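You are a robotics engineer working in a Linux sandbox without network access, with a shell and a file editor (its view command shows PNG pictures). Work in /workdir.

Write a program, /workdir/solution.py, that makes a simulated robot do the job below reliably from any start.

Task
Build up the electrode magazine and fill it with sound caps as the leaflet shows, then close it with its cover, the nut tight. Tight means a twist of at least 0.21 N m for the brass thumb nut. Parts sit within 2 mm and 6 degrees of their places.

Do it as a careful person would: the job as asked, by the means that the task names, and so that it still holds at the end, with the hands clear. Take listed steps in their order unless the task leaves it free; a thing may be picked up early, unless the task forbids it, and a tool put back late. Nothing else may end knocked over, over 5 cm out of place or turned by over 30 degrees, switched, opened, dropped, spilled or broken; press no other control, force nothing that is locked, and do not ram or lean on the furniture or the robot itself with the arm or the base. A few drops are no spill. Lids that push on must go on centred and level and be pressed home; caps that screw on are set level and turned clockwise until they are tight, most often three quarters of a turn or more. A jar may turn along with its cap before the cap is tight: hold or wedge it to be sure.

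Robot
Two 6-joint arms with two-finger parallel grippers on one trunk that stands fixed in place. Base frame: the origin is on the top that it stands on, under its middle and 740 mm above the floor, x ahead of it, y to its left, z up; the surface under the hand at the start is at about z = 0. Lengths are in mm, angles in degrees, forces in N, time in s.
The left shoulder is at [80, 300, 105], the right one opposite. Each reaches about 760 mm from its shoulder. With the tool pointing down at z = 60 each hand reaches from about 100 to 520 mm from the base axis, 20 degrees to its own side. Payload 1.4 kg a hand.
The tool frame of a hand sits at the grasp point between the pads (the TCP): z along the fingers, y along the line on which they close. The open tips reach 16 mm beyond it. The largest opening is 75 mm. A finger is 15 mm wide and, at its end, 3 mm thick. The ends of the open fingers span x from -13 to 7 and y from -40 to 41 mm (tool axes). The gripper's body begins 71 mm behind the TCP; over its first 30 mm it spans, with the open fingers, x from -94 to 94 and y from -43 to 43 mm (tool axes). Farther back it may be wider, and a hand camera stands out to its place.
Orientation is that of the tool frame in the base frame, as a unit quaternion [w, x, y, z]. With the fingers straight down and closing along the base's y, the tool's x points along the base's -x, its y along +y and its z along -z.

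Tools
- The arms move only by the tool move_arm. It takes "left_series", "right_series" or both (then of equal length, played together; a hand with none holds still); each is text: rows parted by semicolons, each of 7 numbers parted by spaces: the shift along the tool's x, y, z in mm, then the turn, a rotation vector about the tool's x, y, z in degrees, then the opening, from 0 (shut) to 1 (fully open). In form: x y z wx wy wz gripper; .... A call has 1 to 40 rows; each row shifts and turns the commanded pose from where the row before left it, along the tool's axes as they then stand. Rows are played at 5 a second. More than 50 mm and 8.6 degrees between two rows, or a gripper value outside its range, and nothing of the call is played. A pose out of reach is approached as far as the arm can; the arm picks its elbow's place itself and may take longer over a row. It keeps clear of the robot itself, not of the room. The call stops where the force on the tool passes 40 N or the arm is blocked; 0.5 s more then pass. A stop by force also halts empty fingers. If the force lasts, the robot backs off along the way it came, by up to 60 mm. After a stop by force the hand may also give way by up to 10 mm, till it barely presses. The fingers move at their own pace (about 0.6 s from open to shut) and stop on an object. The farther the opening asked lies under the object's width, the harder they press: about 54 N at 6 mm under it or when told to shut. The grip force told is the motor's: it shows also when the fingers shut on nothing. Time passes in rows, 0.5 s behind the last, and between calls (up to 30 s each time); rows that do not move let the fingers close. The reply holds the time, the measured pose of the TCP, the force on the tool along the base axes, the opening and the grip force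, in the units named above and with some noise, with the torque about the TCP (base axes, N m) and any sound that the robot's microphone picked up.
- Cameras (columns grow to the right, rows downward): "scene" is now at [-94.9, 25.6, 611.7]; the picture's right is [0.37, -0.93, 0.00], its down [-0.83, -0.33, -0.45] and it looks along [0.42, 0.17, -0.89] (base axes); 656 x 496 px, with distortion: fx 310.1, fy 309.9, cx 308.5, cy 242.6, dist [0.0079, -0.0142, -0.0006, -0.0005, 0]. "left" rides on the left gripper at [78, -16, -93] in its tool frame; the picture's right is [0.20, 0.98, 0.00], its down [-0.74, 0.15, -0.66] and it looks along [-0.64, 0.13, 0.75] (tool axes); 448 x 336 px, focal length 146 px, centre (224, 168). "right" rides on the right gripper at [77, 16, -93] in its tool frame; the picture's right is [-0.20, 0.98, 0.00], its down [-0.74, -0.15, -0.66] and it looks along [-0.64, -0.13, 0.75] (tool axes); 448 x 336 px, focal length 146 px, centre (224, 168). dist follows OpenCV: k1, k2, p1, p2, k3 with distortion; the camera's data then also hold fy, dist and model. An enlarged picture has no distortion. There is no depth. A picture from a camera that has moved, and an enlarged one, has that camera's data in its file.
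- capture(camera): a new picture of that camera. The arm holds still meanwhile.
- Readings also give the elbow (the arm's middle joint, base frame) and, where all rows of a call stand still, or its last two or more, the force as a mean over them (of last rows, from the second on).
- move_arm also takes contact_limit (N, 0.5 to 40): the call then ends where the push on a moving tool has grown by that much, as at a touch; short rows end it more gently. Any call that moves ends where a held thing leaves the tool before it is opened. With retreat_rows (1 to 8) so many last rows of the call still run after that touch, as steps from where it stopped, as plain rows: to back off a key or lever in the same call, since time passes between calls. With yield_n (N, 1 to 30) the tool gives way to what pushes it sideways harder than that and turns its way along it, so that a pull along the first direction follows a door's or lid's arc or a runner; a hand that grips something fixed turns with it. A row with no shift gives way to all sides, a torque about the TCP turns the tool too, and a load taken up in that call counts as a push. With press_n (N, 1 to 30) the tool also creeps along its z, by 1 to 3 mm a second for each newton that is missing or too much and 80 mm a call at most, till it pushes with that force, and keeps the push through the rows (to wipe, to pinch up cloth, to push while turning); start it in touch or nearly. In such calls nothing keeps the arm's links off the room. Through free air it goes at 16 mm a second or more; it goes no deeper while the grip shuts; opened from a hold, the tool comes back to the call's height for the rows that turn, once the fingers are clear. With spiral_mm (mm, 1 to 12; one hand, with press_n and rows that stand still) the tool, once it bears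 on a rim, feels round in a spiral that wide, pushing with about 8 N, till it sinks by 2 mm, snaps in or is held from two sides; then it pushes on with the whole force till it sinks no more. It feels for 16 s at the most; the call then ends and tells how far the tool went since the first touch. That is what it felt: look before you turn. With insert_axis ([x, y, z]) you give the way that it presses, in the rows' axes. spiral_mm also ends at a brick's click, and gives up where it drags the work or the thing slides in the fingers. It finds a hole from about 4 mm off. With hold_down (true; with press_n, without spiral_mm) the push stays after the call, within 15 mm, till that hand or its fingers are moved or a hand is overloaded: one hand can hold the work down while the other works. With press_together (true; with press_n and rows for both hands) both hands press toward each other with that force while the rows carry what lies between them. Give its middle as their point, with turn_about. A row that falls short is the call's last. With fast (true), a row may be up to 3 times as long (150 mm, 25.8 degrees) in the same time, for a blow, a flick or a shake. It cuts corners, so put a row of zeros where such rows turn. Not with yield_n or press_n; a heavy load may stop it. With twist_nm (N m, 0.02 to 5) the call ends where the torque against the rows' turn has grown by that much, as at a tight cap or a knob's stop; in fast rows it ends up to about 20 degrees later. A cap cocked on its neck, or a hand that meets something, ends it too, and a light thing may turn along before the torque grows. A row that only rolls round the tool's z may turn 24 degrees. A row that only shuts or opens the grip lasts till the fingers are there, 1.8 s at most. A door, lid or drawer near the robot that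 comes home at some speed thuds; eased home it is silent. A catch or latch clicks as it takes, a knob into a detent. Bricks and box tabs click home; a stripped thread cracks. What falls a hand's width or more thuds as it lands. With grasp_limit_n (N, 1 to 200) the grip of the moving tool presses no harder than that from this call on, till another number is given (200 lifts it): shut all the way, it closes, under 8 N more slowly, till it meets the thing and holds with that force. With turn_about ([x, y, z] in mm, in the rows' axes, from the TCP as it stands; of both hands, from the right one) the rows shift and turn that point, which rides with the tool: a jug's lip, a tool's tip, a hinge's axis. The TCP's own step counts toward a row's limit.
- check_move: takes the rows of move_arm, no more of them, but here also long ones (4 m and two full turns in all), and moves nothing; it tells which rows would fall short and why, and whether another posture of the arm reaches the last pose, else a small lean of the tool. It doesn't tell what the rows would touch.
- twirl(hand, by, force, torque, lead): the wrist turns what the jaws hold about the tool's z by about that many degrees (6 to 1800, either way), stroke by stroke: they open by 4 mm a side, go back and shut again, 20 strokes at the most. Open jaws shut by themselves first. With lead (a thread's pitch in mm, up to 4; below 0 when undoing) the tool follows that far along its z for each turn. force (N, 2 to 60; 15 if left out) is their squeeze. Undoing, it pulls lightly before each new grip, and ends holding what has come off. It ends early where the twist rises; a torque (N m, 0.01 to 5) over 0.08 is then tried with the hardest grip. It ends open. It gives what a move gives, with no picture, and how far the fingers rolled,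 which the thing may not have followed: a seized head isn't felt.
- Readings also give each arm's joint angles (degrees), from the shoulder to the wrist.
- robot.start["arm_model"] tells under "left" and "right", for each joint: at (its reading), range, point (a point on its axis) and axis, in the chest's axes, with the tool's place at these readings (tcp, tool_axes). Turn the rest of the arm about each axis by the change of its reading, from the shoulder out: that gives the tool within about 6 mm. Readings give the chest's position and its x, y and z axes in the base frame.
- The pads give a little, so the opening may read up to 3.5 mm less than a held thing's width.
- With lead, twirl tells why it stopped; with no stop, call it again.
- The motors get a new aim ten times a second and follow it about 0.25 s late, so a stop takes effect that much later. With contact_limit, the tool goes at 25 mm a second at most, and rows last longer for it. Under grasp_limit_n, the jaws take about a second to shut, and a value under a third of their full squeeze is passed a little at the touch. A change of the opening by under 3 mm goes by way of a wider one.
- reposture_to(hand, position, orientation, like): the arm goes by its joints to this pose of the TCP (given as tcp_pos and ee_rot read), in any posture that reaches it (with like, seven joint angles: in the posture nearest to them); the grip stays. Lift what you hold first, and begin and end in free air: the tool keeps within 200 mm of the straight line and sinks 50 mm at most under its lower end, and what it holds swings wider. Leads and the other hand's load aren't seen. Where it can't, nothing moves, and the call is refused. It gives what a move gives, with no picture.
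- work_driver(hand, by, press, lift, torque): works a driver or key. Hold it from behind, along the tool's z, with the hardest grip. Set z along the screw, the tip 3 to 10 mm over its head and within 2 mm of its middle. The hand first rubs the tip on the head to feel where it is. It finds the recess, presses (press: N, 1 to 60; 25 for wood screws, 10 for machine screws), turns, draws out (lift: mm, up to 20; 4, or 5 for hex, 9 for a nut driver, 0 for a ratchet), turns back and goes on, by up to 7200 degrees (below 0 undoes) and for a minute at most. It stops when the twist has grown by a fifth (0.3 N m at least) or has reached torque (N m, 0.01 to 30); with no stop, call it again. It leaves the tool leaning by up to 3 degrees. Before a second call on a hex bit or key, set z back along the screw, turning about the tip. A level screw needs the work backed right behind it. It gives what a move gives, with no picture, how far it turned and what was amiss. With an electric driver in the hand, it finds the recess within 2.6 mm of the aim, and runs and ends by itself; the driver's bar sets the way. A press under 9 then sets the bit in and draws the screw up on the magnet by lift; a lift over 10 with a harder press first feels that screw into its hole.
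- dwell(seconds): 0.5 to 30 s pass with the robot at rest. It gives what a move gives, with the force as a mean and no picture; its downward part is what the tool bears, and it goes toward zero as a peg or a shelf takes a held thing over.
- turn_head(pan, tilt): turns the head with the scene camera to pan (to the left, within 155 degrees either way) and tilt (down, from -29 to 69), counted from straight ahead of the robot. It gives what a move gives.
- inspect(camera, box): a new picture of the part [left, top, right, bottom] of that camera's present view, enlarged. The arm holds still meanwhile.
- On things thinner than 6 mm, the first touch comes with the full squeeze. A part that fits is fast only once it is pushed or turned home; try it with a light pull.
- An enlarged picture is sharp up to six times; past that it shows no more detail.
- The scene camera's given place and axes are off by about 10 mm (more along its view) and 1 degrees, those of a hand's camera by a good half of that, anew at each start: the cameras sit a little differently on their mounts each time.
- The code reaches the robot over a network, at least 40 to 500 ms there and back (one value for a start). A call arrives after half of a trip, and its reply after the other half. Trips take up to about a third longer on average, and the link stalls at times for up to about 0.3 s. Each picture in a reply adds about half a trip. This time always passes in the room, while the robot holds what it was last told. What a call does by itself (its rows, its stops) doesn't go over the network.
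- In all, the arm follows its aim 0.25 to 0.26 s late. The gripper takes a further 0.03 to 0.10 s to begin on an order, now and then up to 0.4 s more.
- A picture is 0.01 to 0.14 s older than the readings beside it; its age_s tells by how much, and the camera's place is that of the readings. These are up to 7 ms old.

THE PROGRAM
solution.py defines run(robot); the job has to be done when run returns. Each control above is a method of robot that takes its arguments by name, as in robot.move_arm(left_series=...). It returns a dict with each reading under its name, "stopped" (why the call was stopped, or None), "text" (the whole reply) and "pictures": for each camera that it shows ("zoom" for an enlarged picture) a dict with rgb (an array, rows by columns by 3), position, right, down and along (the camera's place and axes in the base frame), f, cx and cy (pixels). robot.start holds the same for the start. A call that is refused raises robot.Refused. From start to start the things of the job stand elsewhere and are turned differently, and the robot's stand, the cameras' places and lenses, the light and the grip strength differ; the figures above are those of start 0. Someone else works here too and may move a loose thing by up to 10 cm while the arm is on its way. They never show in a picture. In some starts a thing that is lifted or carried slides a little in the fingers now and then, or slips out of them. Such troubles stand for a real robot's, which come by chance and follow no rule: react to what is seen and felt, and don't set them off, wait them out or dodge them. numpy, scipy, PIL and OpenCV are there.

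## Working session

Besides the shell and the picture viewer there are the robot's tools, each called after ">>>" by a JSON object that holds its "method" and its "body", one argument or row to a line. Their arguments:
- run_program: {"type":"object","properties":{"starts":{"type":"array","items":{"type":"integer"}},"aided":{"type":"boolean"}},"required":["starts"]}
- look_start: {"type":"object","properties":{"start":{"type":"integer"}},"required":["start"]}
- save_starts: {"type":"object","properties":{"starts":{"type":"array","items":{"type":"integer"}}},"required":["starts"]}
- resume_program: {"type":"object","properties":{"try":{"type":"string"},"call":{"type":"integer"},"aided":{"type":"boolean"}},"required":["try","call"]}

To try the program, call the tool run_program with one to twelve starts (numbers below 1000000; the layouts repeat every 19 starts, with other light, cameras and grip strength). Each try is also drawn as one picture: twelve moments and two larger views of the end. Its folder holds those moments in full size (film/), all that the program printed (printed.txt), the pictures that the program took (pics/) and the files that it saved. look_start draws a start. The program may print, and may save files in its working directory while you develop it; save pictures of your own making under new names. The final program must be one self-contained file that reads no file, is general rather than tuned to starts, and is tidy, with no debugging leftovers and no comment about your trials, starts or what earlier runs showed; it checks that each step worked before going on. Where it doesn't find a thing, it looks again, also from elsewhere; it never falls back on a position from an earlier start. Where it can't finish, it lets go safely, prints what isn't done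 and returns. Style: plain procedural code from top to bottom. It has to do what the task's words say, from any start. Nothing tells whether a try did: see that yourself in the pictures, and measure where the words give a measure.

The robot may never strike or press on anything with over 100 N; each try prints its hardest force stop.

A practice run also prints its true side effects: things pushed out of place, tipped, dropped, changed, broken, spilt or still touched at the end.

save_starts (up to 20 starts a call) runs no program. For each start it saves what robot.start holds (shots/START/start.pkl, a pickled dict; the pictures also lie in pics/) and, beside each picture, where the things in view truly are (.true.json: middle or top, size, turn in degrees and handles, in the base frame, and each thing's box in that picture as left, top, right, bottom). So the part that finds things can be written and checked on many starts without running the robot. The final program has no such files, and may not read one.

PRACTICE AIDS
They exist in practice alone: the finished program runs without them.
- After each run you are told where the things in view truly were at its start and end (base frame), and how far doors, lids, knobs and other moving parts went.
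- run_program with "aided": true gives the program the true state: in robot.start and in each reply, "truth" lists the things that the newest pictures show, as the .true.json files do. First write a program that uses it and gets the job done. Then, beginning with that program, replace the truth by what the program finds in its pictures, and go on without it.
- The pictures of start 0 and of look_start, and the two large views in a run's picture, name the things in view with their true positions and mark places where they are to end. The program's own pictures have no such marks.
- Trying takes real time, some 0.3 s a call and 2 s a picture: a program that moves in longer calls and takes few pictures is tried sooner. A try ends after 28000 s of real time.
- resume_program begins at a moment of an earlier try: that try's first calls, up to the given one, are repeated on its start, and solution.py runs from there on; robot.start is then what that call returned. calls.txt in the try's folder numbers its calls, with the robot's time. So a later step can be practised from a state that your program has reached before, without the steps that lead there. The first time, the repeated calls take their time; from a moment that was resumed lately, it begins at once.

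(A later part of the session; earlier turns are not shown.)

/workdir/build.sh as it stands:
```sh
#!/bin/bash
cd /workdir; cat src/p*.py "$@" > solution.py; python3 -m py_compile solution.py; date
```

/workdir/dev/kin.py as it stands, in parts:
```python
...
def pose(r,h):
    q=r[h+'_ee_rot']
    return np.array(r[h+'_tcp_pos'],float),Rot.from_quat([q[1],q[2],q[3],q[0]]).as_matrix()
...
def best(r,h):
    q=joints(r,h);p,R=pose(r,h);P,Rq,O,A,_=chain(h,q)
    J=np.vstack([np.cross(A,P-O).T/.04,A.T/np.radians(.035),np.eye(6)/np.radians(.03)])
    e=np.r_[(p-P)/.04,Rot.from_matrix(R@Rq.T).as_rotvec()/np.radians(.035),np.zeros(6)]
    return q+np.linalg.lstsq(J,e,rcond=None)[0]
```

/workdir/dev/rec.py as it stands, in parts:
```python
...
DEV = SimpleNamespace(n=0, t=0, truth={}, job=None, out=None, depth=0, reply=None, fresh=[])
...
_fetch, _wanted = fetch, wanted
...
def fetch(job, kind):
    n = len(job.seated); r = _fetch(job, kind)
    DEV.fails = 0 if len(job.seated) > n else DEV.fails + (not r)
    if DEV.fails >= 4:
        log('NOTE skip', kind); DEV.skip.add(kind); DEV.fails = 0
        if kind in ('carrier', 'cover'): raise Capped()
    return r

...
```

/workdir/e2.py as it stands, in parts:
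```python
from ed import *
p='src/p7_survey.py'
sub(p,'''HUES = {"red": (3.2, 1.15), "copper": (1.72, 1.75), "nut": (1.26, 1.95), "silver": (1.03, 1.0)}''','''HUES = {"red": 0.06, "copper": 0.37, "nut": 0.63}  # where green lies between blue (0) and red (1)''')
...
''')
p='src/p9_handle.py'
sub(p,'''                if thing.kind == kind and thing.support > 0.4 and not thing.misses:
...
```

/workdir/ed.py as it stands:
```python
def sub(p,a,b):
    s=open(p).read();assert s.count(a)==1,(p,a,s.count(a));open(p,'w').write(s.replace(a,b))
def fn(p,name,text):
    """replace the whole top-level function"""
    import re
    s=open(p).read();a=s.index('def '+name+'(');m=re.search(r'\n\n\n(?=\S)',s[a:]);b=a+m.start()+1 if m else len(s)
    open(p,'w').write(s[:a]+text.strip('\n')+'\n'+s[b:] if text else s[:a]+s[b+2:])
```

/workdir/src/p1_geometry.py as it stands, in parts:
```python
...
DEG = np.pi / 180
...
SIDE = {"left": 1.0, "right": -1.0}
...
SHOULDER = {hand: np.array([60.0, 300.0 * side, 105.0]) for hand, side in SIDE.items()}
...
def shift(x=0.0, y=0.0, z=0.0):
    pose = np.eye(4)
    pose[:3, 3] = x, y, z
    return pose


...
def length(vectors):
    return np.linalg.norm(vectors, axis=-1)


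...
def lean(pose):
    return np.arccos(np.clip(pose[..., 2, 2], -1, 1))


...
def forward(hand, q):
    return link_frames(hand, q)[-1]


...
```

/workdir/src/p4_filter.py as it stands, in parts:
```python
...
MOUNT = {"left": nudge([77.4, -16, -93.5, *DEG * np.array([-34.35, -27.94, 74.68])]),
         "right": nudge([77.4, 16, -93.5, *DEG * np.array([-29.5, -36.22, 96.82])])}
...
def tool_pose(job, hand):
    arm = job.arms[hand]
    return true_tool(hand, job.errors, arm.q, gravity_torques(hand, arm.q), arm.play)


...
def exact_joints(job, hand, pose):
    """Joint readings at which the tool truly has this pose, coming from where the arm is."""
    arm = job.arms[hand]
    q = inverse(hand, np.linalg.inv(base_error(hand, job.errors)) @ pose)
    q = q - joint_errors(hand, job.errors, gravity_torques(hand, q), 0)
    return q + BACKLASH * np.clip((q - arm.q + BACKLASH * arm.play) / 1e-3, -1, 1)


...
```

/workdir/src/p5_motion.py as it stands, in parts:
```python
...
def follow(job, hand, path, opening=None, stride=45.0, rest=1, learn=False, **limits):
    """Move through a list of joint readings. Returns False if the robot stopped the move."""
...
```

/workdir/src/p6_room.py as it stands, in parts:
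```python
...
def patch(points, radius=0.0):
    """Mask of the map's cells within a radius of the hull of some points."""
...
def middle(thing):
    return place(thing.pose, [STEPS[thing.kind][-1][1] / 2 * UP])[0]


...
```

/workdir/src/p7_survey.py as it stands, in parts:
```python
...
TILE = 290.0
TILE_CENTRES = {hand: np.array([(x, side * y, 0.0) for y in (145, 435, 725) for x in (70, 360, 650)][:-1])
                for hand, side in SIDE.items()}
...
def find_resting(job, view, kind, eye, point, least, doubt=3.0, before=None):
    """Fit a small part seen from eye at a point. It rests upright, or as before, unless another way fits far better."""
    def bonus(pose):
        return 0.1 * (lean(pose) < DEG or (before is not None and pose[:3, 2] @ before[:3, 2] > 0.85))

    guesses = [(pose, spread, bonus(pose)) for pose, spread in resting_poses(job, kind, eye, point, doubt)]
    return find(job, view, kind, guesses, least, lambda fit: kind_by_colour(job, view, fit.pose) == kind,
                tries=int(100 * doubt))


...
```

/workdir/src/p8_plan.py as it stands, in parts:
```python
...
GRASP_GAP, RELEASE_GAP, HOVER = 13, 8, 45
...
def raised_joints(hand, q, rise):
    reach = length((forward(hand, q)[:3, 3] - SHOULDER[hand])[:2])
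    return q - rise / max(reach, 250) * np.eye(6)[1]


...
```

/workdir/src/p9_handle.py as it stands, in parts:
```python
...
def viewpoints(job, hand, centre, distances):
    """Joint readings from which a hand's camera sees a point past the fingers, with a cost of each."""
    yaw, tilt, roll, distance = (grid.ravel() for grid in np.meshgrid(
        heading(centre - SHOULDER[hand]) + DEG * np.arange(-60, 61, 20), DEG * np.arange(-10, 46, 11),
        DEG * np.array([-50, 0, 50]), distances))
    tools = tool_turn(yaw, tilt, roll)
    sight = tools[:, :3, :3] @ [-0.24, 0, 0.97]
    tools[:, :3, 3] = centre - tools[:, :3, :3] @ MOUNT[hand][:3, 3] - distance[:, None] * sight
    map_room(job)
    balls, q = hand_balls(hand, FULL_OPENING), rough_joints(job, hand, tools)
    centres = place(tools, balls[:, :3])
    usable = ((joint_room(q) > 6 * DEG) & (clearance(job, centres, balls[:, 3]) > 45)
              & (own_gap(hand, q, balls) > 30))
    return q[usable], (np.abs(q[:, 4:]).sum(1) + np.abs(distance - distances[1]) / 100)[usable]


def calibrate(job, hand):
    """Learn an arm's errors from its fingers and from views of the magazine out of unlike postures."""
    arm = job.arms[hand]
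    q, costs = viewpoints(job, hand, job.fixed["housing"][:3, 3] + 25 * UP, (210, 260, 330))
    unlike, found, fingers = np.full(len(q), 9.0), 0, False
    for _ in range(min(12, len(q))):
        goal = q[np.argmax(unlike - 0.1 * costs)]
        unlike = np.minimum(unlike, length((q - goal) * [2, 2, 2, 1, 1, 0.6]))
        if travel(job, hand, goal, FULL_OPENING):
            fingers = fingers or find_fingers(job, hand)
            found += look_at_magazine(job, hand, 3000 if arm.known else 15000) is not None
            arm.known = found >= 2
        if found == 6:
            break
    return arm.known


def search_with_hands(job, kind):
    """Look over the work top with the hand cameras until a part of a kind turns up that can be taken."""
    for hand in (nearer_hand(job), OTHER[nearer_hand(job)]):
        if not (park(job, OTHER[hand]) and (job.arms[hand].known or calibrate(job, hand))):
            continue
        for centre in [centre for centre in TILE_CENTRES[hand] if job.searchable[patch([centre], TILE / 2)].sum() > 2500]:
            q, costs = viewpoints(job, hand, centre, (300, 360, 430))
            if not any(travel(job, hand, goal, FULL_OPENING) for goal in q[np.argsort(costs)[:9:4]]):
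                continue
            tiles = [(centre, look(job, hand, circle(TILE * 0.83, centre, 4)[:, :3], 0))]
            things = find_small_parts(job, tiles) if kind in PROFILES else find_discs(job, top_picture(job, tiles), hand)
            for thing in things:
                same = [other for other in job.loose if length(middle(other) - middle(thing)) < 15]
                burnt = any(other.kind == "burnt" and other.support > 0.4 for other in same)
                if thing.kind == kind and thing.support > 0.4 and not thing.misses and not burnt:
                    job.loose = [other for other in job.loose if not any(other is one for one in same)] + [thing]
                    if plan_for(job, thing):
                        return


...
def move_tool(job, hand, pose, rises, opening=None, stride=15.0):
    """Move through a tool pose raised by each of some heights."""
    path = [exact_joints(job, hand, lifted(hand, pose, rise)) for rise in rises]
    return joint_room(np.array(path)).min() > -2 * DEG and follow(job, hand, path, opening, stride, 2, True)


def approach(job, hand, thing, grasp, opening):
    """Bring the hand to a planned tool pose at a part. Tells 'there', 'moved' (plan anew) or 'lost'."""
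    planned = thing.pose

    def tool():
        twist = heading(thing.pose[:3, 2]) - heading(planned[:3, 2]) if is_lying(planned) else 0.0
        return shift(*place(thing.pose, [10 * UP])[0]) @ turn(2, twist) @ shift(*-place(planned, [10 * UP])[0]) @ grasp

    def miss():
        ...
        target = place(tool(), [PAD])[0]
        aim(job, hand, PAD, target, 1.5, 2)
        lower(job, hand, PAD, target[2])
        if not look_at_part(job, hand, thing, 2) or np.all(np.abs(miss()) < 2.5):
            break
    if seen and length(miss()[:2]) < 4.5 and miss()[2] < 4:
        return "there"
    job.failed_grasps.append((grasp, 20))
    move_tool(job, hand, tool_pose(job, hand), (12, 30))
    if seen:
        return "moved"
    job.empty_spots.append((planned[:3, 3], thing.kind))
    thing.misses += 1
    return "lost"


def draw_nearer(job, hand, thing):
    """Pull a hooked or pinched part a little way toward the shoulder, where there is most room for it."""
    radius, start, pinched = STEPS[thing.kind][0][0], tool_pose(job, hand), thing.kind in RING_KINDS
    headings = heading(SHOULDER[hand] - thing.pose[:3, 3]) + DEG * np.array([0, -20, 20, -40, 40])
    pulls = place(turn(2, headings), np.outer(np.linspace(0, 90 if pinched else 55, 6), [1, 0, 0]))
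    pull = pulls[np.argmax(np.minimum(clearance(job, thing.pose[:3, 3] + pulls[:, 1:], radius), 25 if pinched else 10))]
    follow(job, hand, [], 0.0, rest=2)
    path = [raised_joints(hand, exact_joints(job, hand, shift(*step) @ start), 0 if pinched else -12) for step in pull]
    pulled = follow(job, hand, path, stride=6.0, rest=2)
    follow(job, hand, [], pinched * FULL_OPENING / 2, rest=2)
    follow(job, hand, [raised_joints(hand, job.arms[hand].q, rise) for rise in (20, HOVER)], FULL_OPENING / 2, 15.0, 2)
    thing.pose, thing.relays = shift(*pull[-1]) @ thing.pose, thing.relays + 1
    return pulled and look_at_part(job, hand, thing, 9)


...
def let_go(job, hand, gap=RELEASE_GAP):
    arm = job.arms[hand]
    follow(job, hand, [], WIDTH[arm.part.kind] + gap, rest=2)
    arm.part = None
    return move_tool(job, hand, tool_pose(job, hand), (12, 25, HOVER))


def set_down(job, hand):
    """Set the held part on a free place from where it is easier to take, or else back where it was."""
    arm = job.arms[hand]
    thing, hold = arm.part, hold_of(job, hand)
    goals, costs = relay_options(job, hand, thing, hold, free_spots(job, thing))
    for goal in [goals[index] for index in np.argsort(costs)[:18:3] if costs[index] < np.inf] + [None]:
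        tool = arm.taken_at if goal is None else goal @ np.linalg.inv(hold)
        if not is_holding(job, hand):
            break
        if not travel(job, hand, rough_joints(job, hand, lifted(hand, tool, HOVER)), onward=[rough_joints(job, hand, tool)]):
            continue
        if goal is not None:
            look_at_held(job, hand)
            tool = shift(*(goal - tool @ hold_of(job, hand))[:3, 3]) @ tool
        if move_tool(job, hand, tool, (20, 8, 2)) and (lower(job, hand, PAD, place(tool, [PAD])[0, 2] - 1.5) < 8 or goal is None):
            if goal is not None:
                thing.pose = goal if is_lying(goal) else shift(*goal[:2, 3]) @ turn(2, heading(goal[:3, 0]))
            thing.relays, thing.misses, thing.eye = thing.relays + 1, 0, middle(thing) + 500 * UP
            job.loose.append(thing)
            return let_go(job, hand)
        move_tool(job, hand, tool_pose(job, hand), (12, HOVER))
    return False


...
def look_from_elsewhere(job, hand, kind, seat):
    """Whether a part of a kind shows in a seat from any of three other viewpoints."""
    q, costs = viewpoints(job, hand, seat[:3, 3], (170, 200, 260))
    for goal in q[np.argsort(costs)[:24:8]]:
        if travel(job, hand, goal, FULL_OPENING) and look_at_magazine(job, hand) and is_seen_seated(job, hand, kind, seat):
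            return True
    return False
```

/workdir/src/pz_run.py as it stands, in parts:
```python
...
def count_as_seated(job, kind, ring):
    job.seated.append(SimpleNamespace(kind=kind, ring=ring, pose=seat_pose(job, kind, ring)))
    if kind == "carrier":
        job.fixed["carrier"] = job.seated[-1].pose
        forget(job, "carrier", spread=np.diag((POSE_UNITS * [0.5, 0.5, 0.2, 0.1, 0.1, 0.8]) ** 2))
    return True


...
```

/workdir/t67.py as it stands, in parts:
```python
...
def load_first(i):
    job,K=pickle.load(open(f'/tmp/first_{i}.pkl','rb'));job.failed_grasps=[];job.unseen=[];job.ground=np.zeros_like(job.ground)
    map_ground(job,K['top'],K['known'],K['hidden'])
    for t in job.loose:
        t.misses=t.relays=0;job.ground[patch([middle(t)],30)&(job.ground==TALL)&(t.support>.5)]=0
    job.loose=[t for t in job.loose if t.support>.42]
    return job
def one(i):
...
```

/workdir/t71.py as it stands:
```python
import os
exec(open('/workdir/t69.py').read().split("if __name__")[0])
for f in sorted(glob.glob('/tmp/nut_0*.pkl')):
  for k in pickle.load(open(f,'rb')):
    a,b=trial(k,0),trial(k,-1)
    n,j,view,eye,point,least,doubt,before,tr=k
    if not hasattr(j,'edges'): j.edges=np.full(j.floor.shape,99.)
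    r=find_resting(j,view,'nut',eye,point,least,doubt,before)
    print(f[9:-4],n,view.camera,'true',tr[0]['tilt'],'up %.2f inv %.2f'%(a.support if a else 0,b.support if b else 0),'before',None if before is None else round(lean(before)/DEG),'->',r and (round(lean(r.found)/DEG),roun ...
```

```bash
cd /workdir && cat > e4.py <<'E'
from ed import *
p='src/p7_survey.py'
sub(p,'''    """Fit a small part seen from eye at a point. It rests upright, or as before, unless another way fits far better."""
    def bonus(pose):
        return 0.1 * (lean(pose) < DEG or (before is not None and pose[:3, 2] @ before[:3, 2] > 0.85))
''','''    """Fit a small part seen from eye at a point. It rests upright, or as before, unless another way fits far better.

    An upturned nut is favoured still more, since its boss shows only faintly against its wheel.
    """
    def bonus(pose):
        usual = lean(pose) < DEG or (before is not None and pose[:3, 2] @ before[:3, 2] > 0.85)
        return 0.23 if lean(pose) > 179 * DEG else 0.1 * usual
''')
p='src/p9_handle.py'
sub(p,"DEG * np.arange(-10, 46, 11),","DEG * np.arange(-21, 46, 11),")
sub(p,'''        for centre in [centre for centre in TILE_CENTRES[hand] if job.searchable[patch([centre], TILE / 2)].sum() > 2500]:
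            q, costs = viewpoints(job, hand, centre, (300, 360, 430))
''','''        behind_arm = SHOULDER[hand] * [1, 1, 0] + [90, 90 * SIDE[hand], 0]
        for centre in (behind_arm, *TILE_CENTRES[hand]):
            if job.searchable[patch([centre], TILE / 2)].sum() < 2500:
                continue
            q, costs = viewpoints(job, hand, centre, (200, 330, 240, 420))
''')
sub(p,'''def approach(job''','''def back_off(job, hand):
    """Take the hand straight up, or up by the shoulder where its joints don't allow that."""
    return (move_tool(job, hand, tool_pose(job, hand), (12, 25, HOVER))
            or follow(job, hand, [raised_joints(hand, job.arms[hand].q, HOVER)], stride=15.0))


def approach(job''')
sub(p,"    move_tool(job, hand, tool_pose(job, hand), (12, 30))\n","    back_off(job, hand)\n")
sub(p,"    return move_tool(job, hand, tool_pose(job, hand), (12, 25, HOVER))\n\n\ndef set_down","    return back_off(job, hand)\n\n\ndef set_down")
sub(p,"        move_tool(job, hand, tool_pose(job, hand), (12, HOVER))\n    return False","        back_off(job, hand)\n    return False")
sub(p,'''    follow(job, hand, [], 0.0, rest=2)
    path = [raised_joints(hand, exact_joints(job, hand, shift(*step) @ start), 0 if pinched else -12) for step in pull]
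    pulled = follow(job, hand, path, stride=6.0, rest=2)
''','''    path = [raised_joints(hand, exact_joints(job, hand, shift(*step) @ start), -9 if pinched else -12) for step in pull]
    follow(job, hand, path[:1], stride=6.0, rest=2)
    follow(job, hand, [], 0.0, rest=2)
    pulled = follow(job, hand, path[1:], stride=6.0, rest=2)
''')
E
python3 e4.py && python3 t71.py | grep -v "true 0 .*(0,\|true 180.*(180," ; cat > dev/hard.py <<'E'

DEV.easy, DEV.nutrun = None, False
_survey2 = survey
def survey(job):
    r = _survey2(job)
    if DEV.easy is None:
        DEV.easy = [middle(t) for t in job.loose if t.kind in ('copper', 'silver', 'red') and middle(t)[0] < 735]
        DEV.nutrun = job.fixed['housing'][1, 3] > 0
        DEV.skip |= {'red', 'silver'} | ({'copper'} if DEV.nutrun else {'cover', 'nut'})
    for t in job.loose:
        if t.kind in ('copper', 'silver', 'red') and any(length(middle(t) - m) < 12 for m in DEV.easy): t.kind = 'burnt'
    return r
def wanted(job, kind):
    if kind == 'copper' and kind not in DEV.skip and DEV.easy is not None: return 1 - [t.kind for t in job.seated].count(kind)
    return 0 if kind in DEV.skip else _wanted(job, kind)
DEV.cap, DEV.wall = 700, 1100
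E
sed -i 's/if DEV.fails >= 4:/if DEV.fails >= 6:/' dev/rec.py; ./build.sh dev/rec.py dev/hard.py; python3 - <<'E'
exec(open('/workdir/t67.py').read().split("def one(i)")[0])
for i in (5,0,4):
  job=load_first(i);count_as_seated(job,'carrier',None)
  for hand in SIDE:
    s=[]
    for c in (SHOULDER[hand] * [1, 1, 0] + [90, 90 * SIDE[hand], 0],*TILE_CENTRES[hand]):
        q,costs=viewpoints(job,hand,c,(200,330,240,420));s.append((c[:2].astype(int).tolist(),len(q),int((forward(hand,q[np.argmin(costs)])@MOUNT[hand])[2,3]) if len(q) else None))
    print(i,hand,s)
E
```

```text
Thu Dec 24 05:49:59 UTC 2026
5 left [([150, 390], 0, None), ([70, 145], 27, 231), ([360, 145], 175, 263), ([650, 145], 55, 221), ([70, 435], 0, None), ([360, 435], 0, None), ([650, 435], 1, 216), ([70, 725], 0, None), ([360, 725], 0, None)]
5 right [([150, -390], 33, 198), ([70, -145], 27, 231), ([360, -145], 157, 263), ([650, -145], 13, 281), ([70, -435], 29, 231), ([360, -435], 182, 263), ([650, -435], 15, 190), ([70, -725], 71, 221), ([360, -725], 120, 263)]
0 left [([150, 390], 1, 198), ([70, 145], 25, 231), ([360, 145], 131, 263), ([650, 145], 89, 221), ([70, 435], 7, 198), ([360, 435], 97, 274), ([650, 435], 90, 221), ([70, 725], 3, 170), ([360, 725], 2, 242)]
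0 right [([150, -390], 1, 196), ([70, -145], 10, 232), ([360, -145], 85, 221), ([650, -145], 5, 190), ([70, -435], 0, None), ([360, -435], 5, 236), ([650, -435], 0, None), ([70, -725], 0, None), ([360, -725], 0, None)]
4 left [([150, 390], 1, 198), ([70, 145], 25, 231), ([360, 145], 165, 263), ([650, 145], 9, 190), ([70, 435], 0, None), ([360, 435], 22, 274), ([650, 435], 0, None), ([70, 725], 0, None), ([360, 725], 0, None)]
4 right [([150, -390], 5, 198), ([70, -145], 25, 231), ([360, -145], 122, 263), ([650, -145], 83, 221), ([70, -435], 10, 198), ([360, -435], 134, 263), ([650, -435], 82, 221), ([70, -725], 45, 274), ([360, -725], 2, 242)]
```

```bash
cd /workdir && cat > e5.py <<'E'
from ed import *
p='src/p9_handle.py'
sub(p,'''sees a point past the fingers, with a cost of each."""''','''sees a point, with a cost of each; the first distance is best."""''')
sub(p,"np.abs(distance - distances[1])","np.abs(distance - distances[0])")
sub(p,"(210, 260, 330)","(260, 210, 330)")
sub(p,"(170, 200, 260)","(200, 170, 260)")
sub(p,"(200, 330, 240, 420)","(360, 200, 240, 300, 430)")
E
python3 e5.py; ./build.sh dev/rec.py dev/hard.py
```

```text
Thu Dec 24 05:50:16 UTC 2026
```

>>> {"method": "run_program", "body": {
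  "starts": [10,48,67,86,23,42,24,43,62,52],
  "aided": true
}}

```text
start 10: the program ran to its end; ended at 819 s after 468 calls; force stops 0; side effects: cm nut is still touched; picture: runs/033_start10/film.png
truly, at the start (base frame, mm): black cap carrier middle [357.0, 370.0, 13.0], turned 37.0 degrees; red end stop middle [378.0, 5.0, 11.0], turned 167.0 degrees; domed copper cap middle [72.0, -151.0, 11.0], turned -85.0 degrees; domed copper cap middle [438.0, 43.0, 11.0], turned 116.0 degrees; pointed silver cap middle [232.0, 259.0, 12.0], turned -140.0 degrees; domed copper cap middle [204.0, -129.0, 15.0], turned 172.0 degrees; pointed silver cap middle [296.0, 277.0, 12.0], turned 94.0 degrees; pointed silver cap middle [332.0, 27.0, 12.0], turned 15.0 degrees; domed copper cap middle [554.0, 99.0, 11.0], turned -92.0 degrees; domed copper cap middle [401.0, -120.0, 11.0], turned -8.0 degrees; pointed silver cap middle [192.0, 42.0, 16.0], turned 130.0 degrees; domed copper cap middle [484.0, 71.0, 11.0], turned -91.0 degrees; clear magazine cover middle [745.0, 452.0, 8.0], turned 20.0 degrees; brass thumb nut middle [495.0, 234.0, 9.0], turned -174.0 degrees; hand brush middle [297.0, -524.0, 39.0], turned -57.0 degrees; burnt welding cap middle [280.0, -2.0, 14.0], turned -135.0 degrees
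truly, at the end (base frame, mm): black cap carrier middle [371.0, 138.0, 37.0], turned -135.0 degrees; red end stop middle [378.0, 5.0, 11.0], turned 167.0 degrees; domed copper cap middle [72.0, -151.0, 11.0], turned -85.0 degrees; domed copper cap middle [438.0, 43.0, 11.0], turned 116.0 degrees; pointed silver cap middle [232.0, 259.0, 12.0], turned -140.0 degrees; domed copper cap middle [204.0, -129.0, 15.0], turned 172.0 degrees; pointed silver cap middle [296.0, 277.0, 12.0], turned 94.0 degrees; pointed silver cap middle [332.0, 27.0, 12.0], turned 15.0 degrees; domed copper cap middle [554.0, 99.0, 11.0], turned -92.0 degrees; domed copper cap middle [401.0, -120.0, 11.0], turned -8.0 degrees; pointed silver cap middle [192.0, 42.0, 16.0], turned 130.0 degrees; domed copper cap middle [484.0, 71.0, 11.0], turned -91.0 degrees; clear magazine cover middle [372.0, 138.0, 57.0], turned 38.0 degrees; brass thumb nut middle [371.0, 138.0, 74.0], turned 144.0 degrees; burnt welding cap middle [280.0, -2.0, 14.0], turned -135.0 degrees; blue cap tray middle [212.0, -35.0, 5.0], turned -135.0 degrees

start 48: the program ran to its end; ended at 729 s after 444 calls; force stops 0; side effects: none; picture: runs/033_start48/film.png
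truly, at the start (base frame, mm): black cap carrier middle [357.0, 370.0, 13.0], turned 37.0 degrees; red end stop middle [378.0, 5.0, 11.0], turned 167.0 degrees; domed copper cap middle [72.0, -151.0, 11.0], turned -85.0 degrees; domed copper cap middle [438.0, 43.0, 11.0], turned 116.0 degrees; pointed silver cap middle [232.0, 259.0, 12.0], turned -140.0 degrees; domed copper cap middle [204.0, -129.0, 15.0], turned 172.0 degrees; pointed silver cap middle [296.0, 277.0, 12.0], turned 94.0 degrees; pointed silver cap middle [332.0, 27.0, 12.0], turned 15.0 degrees; domed copper cap middle [554.0, 99.0, 11.0], turned -92.0 degrees; domed copper cap middle [401.0, -120.0, 11.0], turned -8.0 degrees; pointed silver cap middle [192.0, 42.0, 16.0], turned 130.0 degrees; domed copper cap middle [484.0, 71.0, 11.0], turned -91.0 degrees; clear magazine cover middle [745.0, 452.0, 8.0], turned 20.0 degrees; brass thumb nut middle [495.0, 234.0, 9.0], turned -174.0 degrees; burnt welding cap middle [280.0, -2.0, 14.0], turned -135.0 degrees; blue cap tray middle [212.0, -35.0, 5.0], turned -135.0 degrees
truly, at the end (base frame, mm): black cap carrier middle [371.0, 138.0, 37.0], turned -135.0 degrees; red end stop middle [378.0, 5.0, 11.0], turned 167.0 degrees; domed copper cap middle [72.0, -151.0, 11.0], turned -85.0 degrees; domed copper cap middle [438.0, 43.0, 11.0], turned 116.0 degrees; pointed silver cap middle [232.0, 259.0, 12.0], turned -140.0 degrees; domed copper cap middle [204.0, -129.0, 15.0], turned 172.0 degrees; pointed silver cap middle [296.0, 277.0, 12.0], turned 94.0 degrees; pointed silver cap middle [332.0, 27.0, 12.0], turned 15.0 degrees; domed copper cap middle [554.0, 99.0, 11.0], turned -92.0 degrees; domed copper cap middle [401.0, -120.0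, 11.0], turned -8.0 degrees; pointed silver cap middle [192.0, 42.0, 16.0], turned 130.0 degrees; domed copper cap middle [484.0, 71.0, 11.0], turned -91.0 degrees; clear magazine cover middle [371.0, 137.0, 57.0], turned 14.0 degrees; brass thumb nut middle [371.0, 138.0, 74.0], turned 135.0 degrees

start 67: the program ran to its end; ended at 842 s after 421 calls; force stops 0; side effects: cm nut is still touched; picture: runs/033_start67/film.png
truly, at the start (base frame, mm): black cap carrier middle [357.0, 370.0, 13.0], turned 37.0 degrees; red end stop middle [378.0, 5.0, 11.0], turned 167.0 degrees; domed copper cap middle [72.0, -151.0, 11.0], turned -85.0 degrees; domed copper cap middle [438.0, 43.0, 11.0], turned 116.0 degrees; pointed silver cap middle [232.0, 259.0, 12.0], turned -140.0 degrees; domed copper cap middle [204.0, -129.0, 15.0], turned 172.0 degrees; pointed silver cap middle [296.0, 277.0, 12.0], turned 94.0 degrees; pointed silver cap middle [332.0, 27.0, 12.0], turned 15.0 degrees; domed copper cap middle [554.0, 99.0, 11.0], turned -92.0 degrees; domed copper cap middle [401.0, -120.0, 11.0], turned -8.0 degrees; pointed silver cap middle [192.0, 42.0, 16.0], turned 130.0 degrees; domed copper cap middle [484.0, 71.0, 11.0], turned -91.0 degrees; clear magazine cover middle [745.0, 452.0, 8.0], turned 20.0 degrees; brass thumb nut middle [495.0, 234.0, 9.0], turned -174.0 degrees; hand brush middle [297.0, -524.0, 39.0], turned -57.0 degrees; burnt welding cap middle [280.0, -2.0, 14.0], turned -135.0 degrees
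truly, at the end (base frame, mm): black cap carrier middle [371.0, 138.0, 37.0], turned -135.0 degrees; red end stop middle [378.0, 5.0, 11.0], turned 167.0 degrees; domed copper cap middle [72.0, -151.0, 11.0], turned -85.0 degrees; domed copper cap middle [438.0, 43.0, 11.0], turned 116.0 degrees; pointed silver cap middle [232.0, 259.0, 12.0], turned -140.0 degrees; domed copper cap middle [204.0, -129.0, 15.0], turned 172.0 degrees; pointed silver cap middle [296.0, 277.0, 12.0], turned 94.0 degrees; pointed silver cap middle [332.0, 27.0, 12.0], turned 15.0 degrees; domed copper cap middle [554.0, 99.0, 11.0], turned -92.0 degrees; domed copper cap middle [401.0, -120.0, 11.0], turned -8.0 degrees; pointed silver cap middle [192.0, 42.0, 16.0], turned 130.0 degrees; domed copper cap middle [484.0, 71.0, 11.0], turned -91.0 degrees; clear magazine cover middle [371.0, 138.0, 57.0], turned 12.0 degrees; brass thumb nut middle [371.0, 138.0, 74.0], turned 138.0 degrees; burnt welding cap middle [280.0, -2.0, 14.0], turned -135.0 degrees; blue cap tray middle [212.0, -35.0, 5.0], turned -135.0 degrees

start 86: the program ran to its end; ended at 752 s after 496 calls; force stops 0; side effects: none; picture: runs/033_start86/film.png
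truly, at the start (base frame, mm): black cap carrier middle [357.0, 370.0, 13.0], turned 37.0 degrees; red end stop middle [378.0, 5.0, 11.0], turned 167.0 degrees; domed copper cap middle [72.0, -151.0, 11.0], turned -85.0 degrees; domed copper cap middle [438.0, 43.0, 11.0], turned 116.0 degrees; pointed silver cap middle [232.0, 259.0, 12.0], turned -140.0 degrees; domed copper cap middle [204.0, -129.0, 15.0], turned 172.0 degrees; pointed silver cap middle [296.0, 277.0, 12.0], turned 94.0 degrees; pointed silver cap middle [332.0, 27.0, 12.0], turned 15.0 degrees; domed copper cap middle [554.0, 99.0, 11.0], turned -92.0 degrees; domed copper cap middle [401.0, -120.0, 11.0], turned -8.0 degrees; pointed silver cap middle [192.0, 42.0, 16.0], turned 130.0 degrees; domed copper cap middle [484.0, 71.0, 11.0], turned -91.0 degrees; clear magazine cover middle [745.0, 452.0, 8.0], turned 20.0 degrees; brass thumb nut middle [495.0, 234.0, 9.0], turned -174.0 degrees; burnt welding cap middle [280.0, -2.0, 14.0], turned -135.0 degrees; blue cap tray middle [212.0, -35.0, 5.0], turned -135.0 degrees
truly, at the end (base frame, mm): black cap carrier middle [371.0, 138.0, 37.0], turned -135.0 degrees; red end stop middle [378.0, 5.0, 11.0], turned 167.0 degrees; domed copper cap middle [72.0, -151.0, 11.0], turned -85.0 degrees; domed copper cap middle [438.0, 43.0, 11.0], turned 116.0 degrees; pointed silver cap middle [232.0, 259.0, 12.0], turned -140.0 degrees; domed copper cap middle [204.0, -129.0, 15.0], turned 172.0 degrees; pointed silver cap middle [296.0, 277.0, 12.0], turned 94.0 degrees; pointed silver cap middle [332.0, 27.0, 12.0], turned 15.0 degrees; domed copper cap middle [554.0, 99.0, 11.0], turned -92.0 degrees; domed copper cap middle [401.0, -120.0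, 11.0], turned -8.0 degrees; pointed silver cap middle [192.0, 42.0, 16.0], turned 130.0 degrees; domed copper cap middle [484.0, 71.0, 11.0], turned -91.0 degrees; clear magazine cover middle [371.0, 138.0, 57.0], turned 16.0 degrees; brass thumb nut middle [371.0, 138.0, 74.0], turned 5.0 degrees

start 23: the program ran to its end; ended at 705 s after 473 calls; force stops 0; side effects: none; picture: runs/033_start23/film.png
truly, at the start (base frame, mm): black cap carrier middle [154.0, -177.0, 13.0], turned -53.0 degrees; red end stop middle [543.0, -406.0, 15.0], turned 6.0 degrees; domed copper cap middle [768.0, -151.0, 11.0], turned -89.0 degrees; domed copper cap middle [512.0, -109.0, 11.0], turned -30.0 degrees; pointed silver cap middle [652.0, -79.0, 12.0], turned 70.0 degrees; domed copper cap middle [546.0, -301.0, 15.0], turned -41.0 degrees; pointed silver cap middle [680.0, -453.0, 12.0], turned -17.0 degrees; pointed silver cap middle [527.0, -483.0, 12.0], turned 65.0 degrees; domed copper cap middle [235.0, -273.0, 11.0], turned -167.0 degrees; domed copper cap middle [277.0, -210.0, 11.0], turned 57.0 degrees; pointed silver cap middle [280.0, -264.0, 12.0], turned 85.0 degrees; domed copper cap middle [325.0, -322.0, 11.0], turned 98.0 degrees; clear magazine cover middle [271.0, 182.0, 8.0], turned 140.0 degrees; brass thumb nut middle [547.0, -29.0, 9.0], turned 165.0 degrees; vacuum flask middle [375.0, 530.0, 127.0], turned -45.0 degrees; leaflet middle [654.0, 219.0, 133.0], turned -45.0 degrees
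truly, at the end (base frame, mm): black cap carrier middle [393.0, -159.0, 37.0], turned -45.0 degrees; domed copper cap middle [760.0, -122.0, 11.0], turned -118.0 degrees; domed copper cap middle [512.0, -109.0, 11.0], turned -30.0 degrees; pointed silver cap middle [654.0, -78.0, 12.0], turned 71.0 degrees; domed copper cap middle [546.0, -301.0, 15.0], turned -41.0 degrees; domed copper cap middle [235.0, -273.0, 11.0], turned -167.0 degrees; domed copper cap middle [277.0, -210.0, 11.0], turned 57.0 degrees; pointed silver cap middle [280.0, -264.0, 12.0], turned 85.0 degrees; domed copper cap middle [325.0, -322.0, 11.0], turned 98.0 degrees; clear magazine cover middle [271.0, 182.0, 8.0], turned 140.0 degrees; brass thumb nut middle [547.0, -29.0, 9.0], turned 165.0 degrees; white spatter guard middle [-297.0, 424.0, 8.0], turned -45.0 degrees
Not done: the nut is not tight.

start 42: the program ran to its end; ended at 211 s after 168 calls; force stops 0; side effects: none; picture: runs/033_start42/film.png
truly, at the start (base frame, mm): black cap carrier middle [154.0, -177.0, 13.0], turned -53.0 degrees; red end stop middle [543.0, -406.0, 15.0], turned 6.0 degrees; domed copper cap middle [768.0, -151.0, 11.0], turned -89.0 degrees; domed copper cap middle [512.0, -109.0, 11.0], turned -30.0 degrees; pointed silver cap middle [652.0, -79.0, 12.0], turned 70.0 degrees; domed copper cap middle [546.0, -301.0, 15.0], turned -41.0 degrees; pointed silver cap middle [680.0, -453.0, 12.0], turned -17.0 degrees; pointed silver cap middle [527.0, -483.0, 12.0], turned 65.0 degrees; domed copper cap middle [235.0, -273.0, 11.0], turned -167.0 degrees; domed copper cap middle [277.0, -210.0, 11.0], turned 57.0 degrees; pointed silver cap middle [280.0, -264.0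, 12.0], turned 85.0 degrees; domed copper cap middle [325.0, -322.0, 11.0], turned 98.0 degrees; clear magazine cover middle [271.0, 182.0, 8.0], turned 140.0 degrees; brass thumb nut middle [547.0, -29.0, 9.0], turned 165.0 degrees; vacuum flask middle [375.0, 530.0, 127.0], turned -45.0 degrees; leaflet middle [654.0, 219.0, 133.0], turned -45.0 degrees
truly, at the end (base frame, mm): black cap carrier middle [393.0, -159.0, 37.0], turned -45.0 degrees; red end stop middle [543.0, -406.0, 15.0], turned 6.0 degrees; domed copper cap middle [743.0, -128.0, 11.0], turned 100.0 degrees; domed copper cap middle [336.0, -171.0, 35.0], turned -89.0 degrees; pointed silver cap middle [652.0, -79.0, 12.0], turned 70.0 degrees; domed copper cap middle [546.0, -301.0, 15.0], turned -41.0 degrees; pointed silver cap middle [680.0, -453.0, 12.0], turned -17.0 degrees; domed copper cap middle [235.0, -273.0, 11.0], turned -167.0 degrees; domed copper cap middle [277.0, -210.0, 11.0], turned 57.0 degrees; pointed silver cap middle [280.0, -264.0, 12.0], turned 85.0 degrees; domed copper cap middle [325.0, -322.0, 11.0], turned 98.0 degrees; clear magazine cover middle [271.0, 182.0, 8.0], turned 140.0 degrees; brass thumb nut middle [547.0, -29.0, 9.0], turned 165.0 degrees; white spatter guard middle [-297.0, 424.0, 8.0], turned -45.0 degrees
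Not done: the nut is not tight.

start 24: the program ran to its end; ended at 376 s after 562 calls; force stops 0; side effects: none; picture: runs/033_start24/film.png
truly, at the start (base frame, mm): black cap carrier middle [168.0, -23.0, 13.0], turned -68.0 degrees; red end stop middle [488.0, -274.0, 11.0], turned 164.0 degrees; domed copper cap middle [183.0, -209.0, 11.0], turned 11.0 degrees; pointed silver cap middle [248.0, -398.0, 16.0], turned 45.0 degrees; domed copper cap middle [326.0, -550.0, 15.0], turned -127.0 degrees; pointed silver cap middle [445.0, -434.0, 12.0], turned -175.0 degrees; pointed silver cap middle [184.0, -658.0, 12.0], turned -83.0 degrees; domed copper cap middle [483.0, -376.0, 11.0], turned 154.0 degrees; domed copper cap middle [256.0, -470.0, 15.0], turned -128.0 degrees; pointed silver cap middle [429.0, -319.0, 12.0], turned 89.0 degrees; domed copper cap middle [504.0, -133.0, 11.0], turned 85.0 degrees; clear magazine cover middle [292.0, 218.0, 8.0], turned 11.0 degrees; brass thumb nut middle [471.0, 9.0, 9.0], turned 52.0 degrees; burnt welding cap middle [284.0, -507.0, 14.0], turned -82.0 degrees; blue cap tray middle [305.0, -479.0, 5.0], turned -82.0 degrees; burnt welding cap middle [319.0, -405.0, 14.0], turned -82.0 degrees
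truly, at the end (base frame, mm): black cap carrier middle [315.0, -240.0, 37.0], turned -90.0 degrees; red end stop middle [488.0, -274.0, 11.0], turned 164.0 degrees; domed copper cap middle [117.0, -353.0, 11.0], turned 0.0 degrees; domed copper cap middle [183.0, -209.0, 11.0], turned 11.0 degrees; pointed silver cap middle [248.0, -398.0, 16.0], turned 45.0 degrees; domed copper cap middle [326.0, -550.0, 15.0], turned -127.0 degrees; pointed silver cap middle [445.0, -434.0, 12.0], turned -175.0 degrees; pointed silver cap middle [184.0, -658.0, 12.0], turned -83.0 degrees; domed copper cap middle [483.0, -376.0, 11.0], turned 154.0 degrees; domed copper cap middle [256.0, -470.0, 15.0], turned -128.0 degrees; pointed silver cap middle [429.0, -319.0, 12.0], turned 89.0 degrees; domed copper cap middle [504.0, -133.0, 11.0], turned 85.0 degrees; clear magazine cover middle [292.0, 218.0, 8.0], turned 11.0 degrees; brass thumb nut middle [471.0, 9.0, 9.0], turned 52.0 degrees
Not done: 1 x copper cap not in place.
Not done: the nut is not tight.

start 43: the program ran to its end; ended at 313 s after 563 calls; force stops 0; side effects: none; picture: runs/033_start43/film.png
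truly, at the start (base frame, mm): black cap carrier middle [168.0, -23.0, 13.0], turned -68.0 degrees; red end stop middle [488.0, -274.0, 11.0], turned 164.0 degrees; domed copper cap middle [183.0, -209.0, 11.0], turned 11.0 degrees; pointed silver cap middle [248.0, -398.0, 16.0], turned 45.0 degrees; domed copper cap middle [326.0, -550.0, 15.0], turned -127.0 degrees; pointed silver cap middle [445.0, -434.0, 12.0], turned -175.0 degrees; pointed silver cap middle [184.0, -658.0, 12.0], turned -83.0 degrees; domed copper cap middle [483.0, -376.0, 11.0], turned 154.0 degrees; domed copper cap middle [256.0, -470.0, 15.0], turned -128.0 degrees; pointed silver cap middle [429.0, -319.0, 12.0], turned 89.0 degrees; domed copper cap middle [504.0, -133.0, 11.0], turned 85.0 degrees; clear magazine cover middle [292.0, 218.0, 8.0], turned 11.0 degrees; brass thumb nut middle [471.0, 9.0, 9.0], turned 52.0 degrees; burnt welding cap middle [284.0, -507.0, 14.0], turned -82.0 degrees; blue cap tray middle [305.0, -479.0, 5.0], turned -82.0 degrees; burnt welding cap middle [319.0, -405.0, 14.0], turned -82.0 degrees
truly, at the end (base frame, mm): black cap carrier middle [315.0, -240.0, 37.0], turned -90.0 degrees; red end stop middle [488.0, -274.0, 11.0], turned 164.0 degrees; domed copper cap middle [117.0, -353.0, 11.0], turned 0.0 degrees; domed copper cap middle [183.0, -209.0, 11.0], turned 11.0 degrees; pointed silver cap middle [248.0, -398.0, 16.0], turned 45.0 degrees; domed copper cap middle [326.0, -550.0, 15.0], turned -127.0 degrees; pointed silver cap middle [445.0, -434.0, 12.0], turned -175.0 degrees; pointed silver cap middle [184.0, -658.0, 12.0], turned -83.0 degrees; domed copper cap middle [483.0, -376.0, 11.0], turned 154.0 degrees; domed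 copper cap middle [256.0, -470.0, 15.0], turned -128.0 degrees; pointed silver cap middle [429.0, -319.0, 12.0], turned 89.0 degrees; domed copper cap middle [504.0, -133.0, 11.0], turned 85.0 degrees; clear magazine cover middle [292.0, 218.0, 8.0], turned 11.0 degrees; brass thumb nut middle [471.0, 9.0, 9.0], turned 52.0 degrees
Not done: 1 x copper cap not in place.
Not done: the nut is not tight.

start 62: the program ran to its end; ended at 831 s after 503 calls; force stops 0; side effects: none; picture: runs/033_start62/film.png
truly, at the start (base frame, mm): black cap carrier middle [168.0, -23.0, 13.0], turned -68.0 degrees; red end stop middle [488.0, -274.0, 11.0], turned 164.0 degrees; domed copper cap middle [183.0, -209.0, 11.0], turned 11.0 degrees; pointed silver cap middle [248.0, -398.0, 16.0], turned 45.0 degrees; domed copper cap middle [326.0, -550.0, 15.0], turned -127.0 degrees; pointed silver cap middle [445.0, -434.0, 12.0], turned -175.0 degrees; pointed silver cap middle [184.0, -658.0, 12.0], turned -83.0 degrees; domed copper cap middle [483.0, -376.0, 11.0], turned 154.0 degrees; domed copper cap middle [256.0, -470.0, 15.0], turned -128.0 degrees; pointed silver cap middle [429.0, -319.0, 12.0], turned 89.0 degrees; domed copper cap middle [504.0, -133.0, 11.0], turned 85.0 degrees; clear magazine cover middle [292.0, 218.0, 8.0], turned 11.0 degrees; brass thumb nut middle [471.0, 9.0, 9.0], turned 52.0 degrees; burnt welding cap middle [284.0, -507.0, 14.0], turned -82.0 degrees; blue cap tray middle [305.0, -479.0, 5.0], turned -82.0 degrees; burnt welding cap middle [319.0, -405.0, 14.0], turned -82.0 degrees
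truly, at the end (base frame, mm): black cap carrier middle [315.0, -240.0, 37.0], turned -90.0 degrees; red end stop middle [488.0, -274.0, 11.0], turned 164.0 degrees; domed copper cap middle [117.0, -353.0, 11.0], turned 0.0 degrees; domed copper cap middle [183.0, -209.0, 11.0], turned 11.0 degrees; pointed silver cap middle [248.0, -398.0, 16.0], turned 45.0 degrees; domed copper cap middle [483.0, -376.0, 11.0], turned 154.0 degrees; pointed silver cap middle [429.0, -319.0, 12.0], turned 89.0 degrees; domed copper cap middle [504.0, -133.0, 11.0], turned 85.0 degrees; clear magazine cover middle [292.0, 218.0, 8.0], turned 11.0 degrees; brass thumb nut middle [471.0, 9.0, 9.0], turned 52.0 degrees
Not done: the nut is not tight.

start 52: the program ran to its end; ended at 721 s after 419 calls; force stops 0; side effects: none; picture: runs/033_start52/film.png
truly, at the start (base frame, mm): black cap carrier middle [377.0, 326.0, 13.0], turned 53.0 degrees; red end stop middle [315.0, -133.0, 11.0], turned -12.0 degrees; domed copper cap middle [172.0, -169.0, 15.0], turned -143.0 degrees; domed copper cap middle [309.0, -207.0, 11.0], turned 154.0 degrees; pointed silver cap middle [142.0, 104.0, 12.0], turned 170.0 degrees; domed copper cap middle [285.0, -258.0, 11.0], turned 4.0 degrees; pointed silver cap middle [461.0, 178.0, 12.0], turned 75.0 degrees; pointed silver cap middle [239.0, 27.0, 12.0], turned -139.0 degrees; domed copper cap middle [267.0, -195.0, 11.0], turned 153.0 degrees; domed copper cap middle [12.0, -146.0, 11.0], turned -142.0 degrees; pointed silver cap middle [502.0, 94.0, 12.0], turned 32.0 degrees; domed copper cap middle [153.0, -13.0, 15.0], turned -58.0 degrees; clear magazine cover middle [672.0, 332.0, 8.0], turned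 -2.0 degrees; brass thumb nut middle [365.0, -45.0, 9.0], turned 11.0 degrees; blue cap tray middle [177.0, -71.0, 5.0], turned -135.0 degrees; burnt welding cap middle [245.0, -37.0, 14.0], turned -135.0 degrees
truly, at the end (base frame, mm): black cap carrier middle [336.0, 103.0, 37.0], turned -135.0 degrees; red end stop middle [315.0, -133.0, 11.0], turned -12.0 degrees; domed copper cap middle [172.0, -169.0, 15.0], turned -143.0 degrees; domed copper cap middle [309.0, -207.0, 11.0], turned 154.0 degrees; pointed silver cap middle [142.0, 104.0, 12.0], turned 170.0 degrees; domed copper cap middle [285.0, -258.0, 11.0], turned 4.0 degrees; pointed silver cap middle [461.0, 178.0, 12.0], turned 75.0 degrees; pointed silver cap middle [239.0, 27.0, 12.0], turned -139.0 degrees; domed copper cap middle [267.0, -195.0, 11.0], turned 153.0 degrees; domed copper cap middle [12.0, -146.0, 11.0], turned -142.0 degrees; pointed silver cap middle [502.0, 94.0, 12.0], turned 32.0 degrees; domed copper cap middle [153.0, -13.0, 15.0], turned -58.0 degrees; clear magazine cover middle [336.0, 103.0, 57.0], turned -69.0 degrees; brass thumb nut middle [336.0, 103.0, 74.0], turned -156.0 degrees
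```

```bash
cd /workdir && python3 ev.py 033 2>&1 | tail -80
```

```text
10 : SURVEY@4 CAR NOPLAN-cov moved-cov@109 NOPLAN-cov hookTrue@127 r cov thread1 tw0.41 capped@468 END n=468 t=818.0 wall=1101.37
23 : SURVEY@4 CAR NOPLAN-cop moved-cop@108 NOPLAN-cop hookFalse@132 SURVEY@133 NOPLAN-cop moved-cop@170 NOPLAN-cop SWEEP-cop@170 NOPLAN-copx2 SURVEY@227 NOPLAN-cop moved-cop@257 NOPLAN-cop SWEEP-cop@257 NOPLAN-copx2 SURVEY@295 NOPLAN-cop hookFalse@336 SURVEY@337 NOPLAN-cop moved-cop@367 NOPLAN-cop SWEEP-cop@367 NOPLAN-copx2 SURVEY@405 NOPLAN-cop moved-cop@435 NOPLAN-cop SWEEP-cop@435 NOPLAN-copx2 skip_copper@473 END n=473 t=704.5 wall=903.47
24 : SURVEY@4 CAR SWEEP-cop@117 moved-cop@124x138 END n=562 t=375.9 wall=693.13
42 : SURVEY@4 CAR NOPLAN-cop hookFalse@103 SURVEY@104 cop END n=168 t=211.2 wall=359.98
43 : SURVEY@4 CAR SWEEP-cop@121 moved-cop@128x138 END n=563 t=313.2 wall=610.50
48 : SURVEY@4 CAR NOPLAN-cov hookTrue@113 r cov thread1 tw0.43 NUT=True END n=444 t=728.5 wall=995.22
52 : SURVEY@4 CAR r cov thread1 tw0.38 NUT=True END n=419 t=720.9 wall=1095.40
62 : SURVEY@4 CAR SWEEP-cop@116 SURVEY@178 SWEEP-cop@202 SURVEY@244 SWEEP-cop@267 SURVEY@309 SWEEP-cop@332 SURVEY@374 SWEEP-cop@397 SURVEY@439 SWEEP-cop@462 skip_copper@503 END n=503 t=830.6 wall=1079.13
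67 : SURVEY@4 CAR NOPLAN-cov hookTrue@117 r cov thread1 capped@421 END n=421 t=842.2 wall=1102.30
86 : SURVEY@4 CAR NOPLAN-cov hookTrue@135 r NOGRIP-cov@175 SLIP-cov@176 SURVEY@178 cov thread1 tw0.39 NUT=True END n=496 t=752.5 wall=1074.09
```

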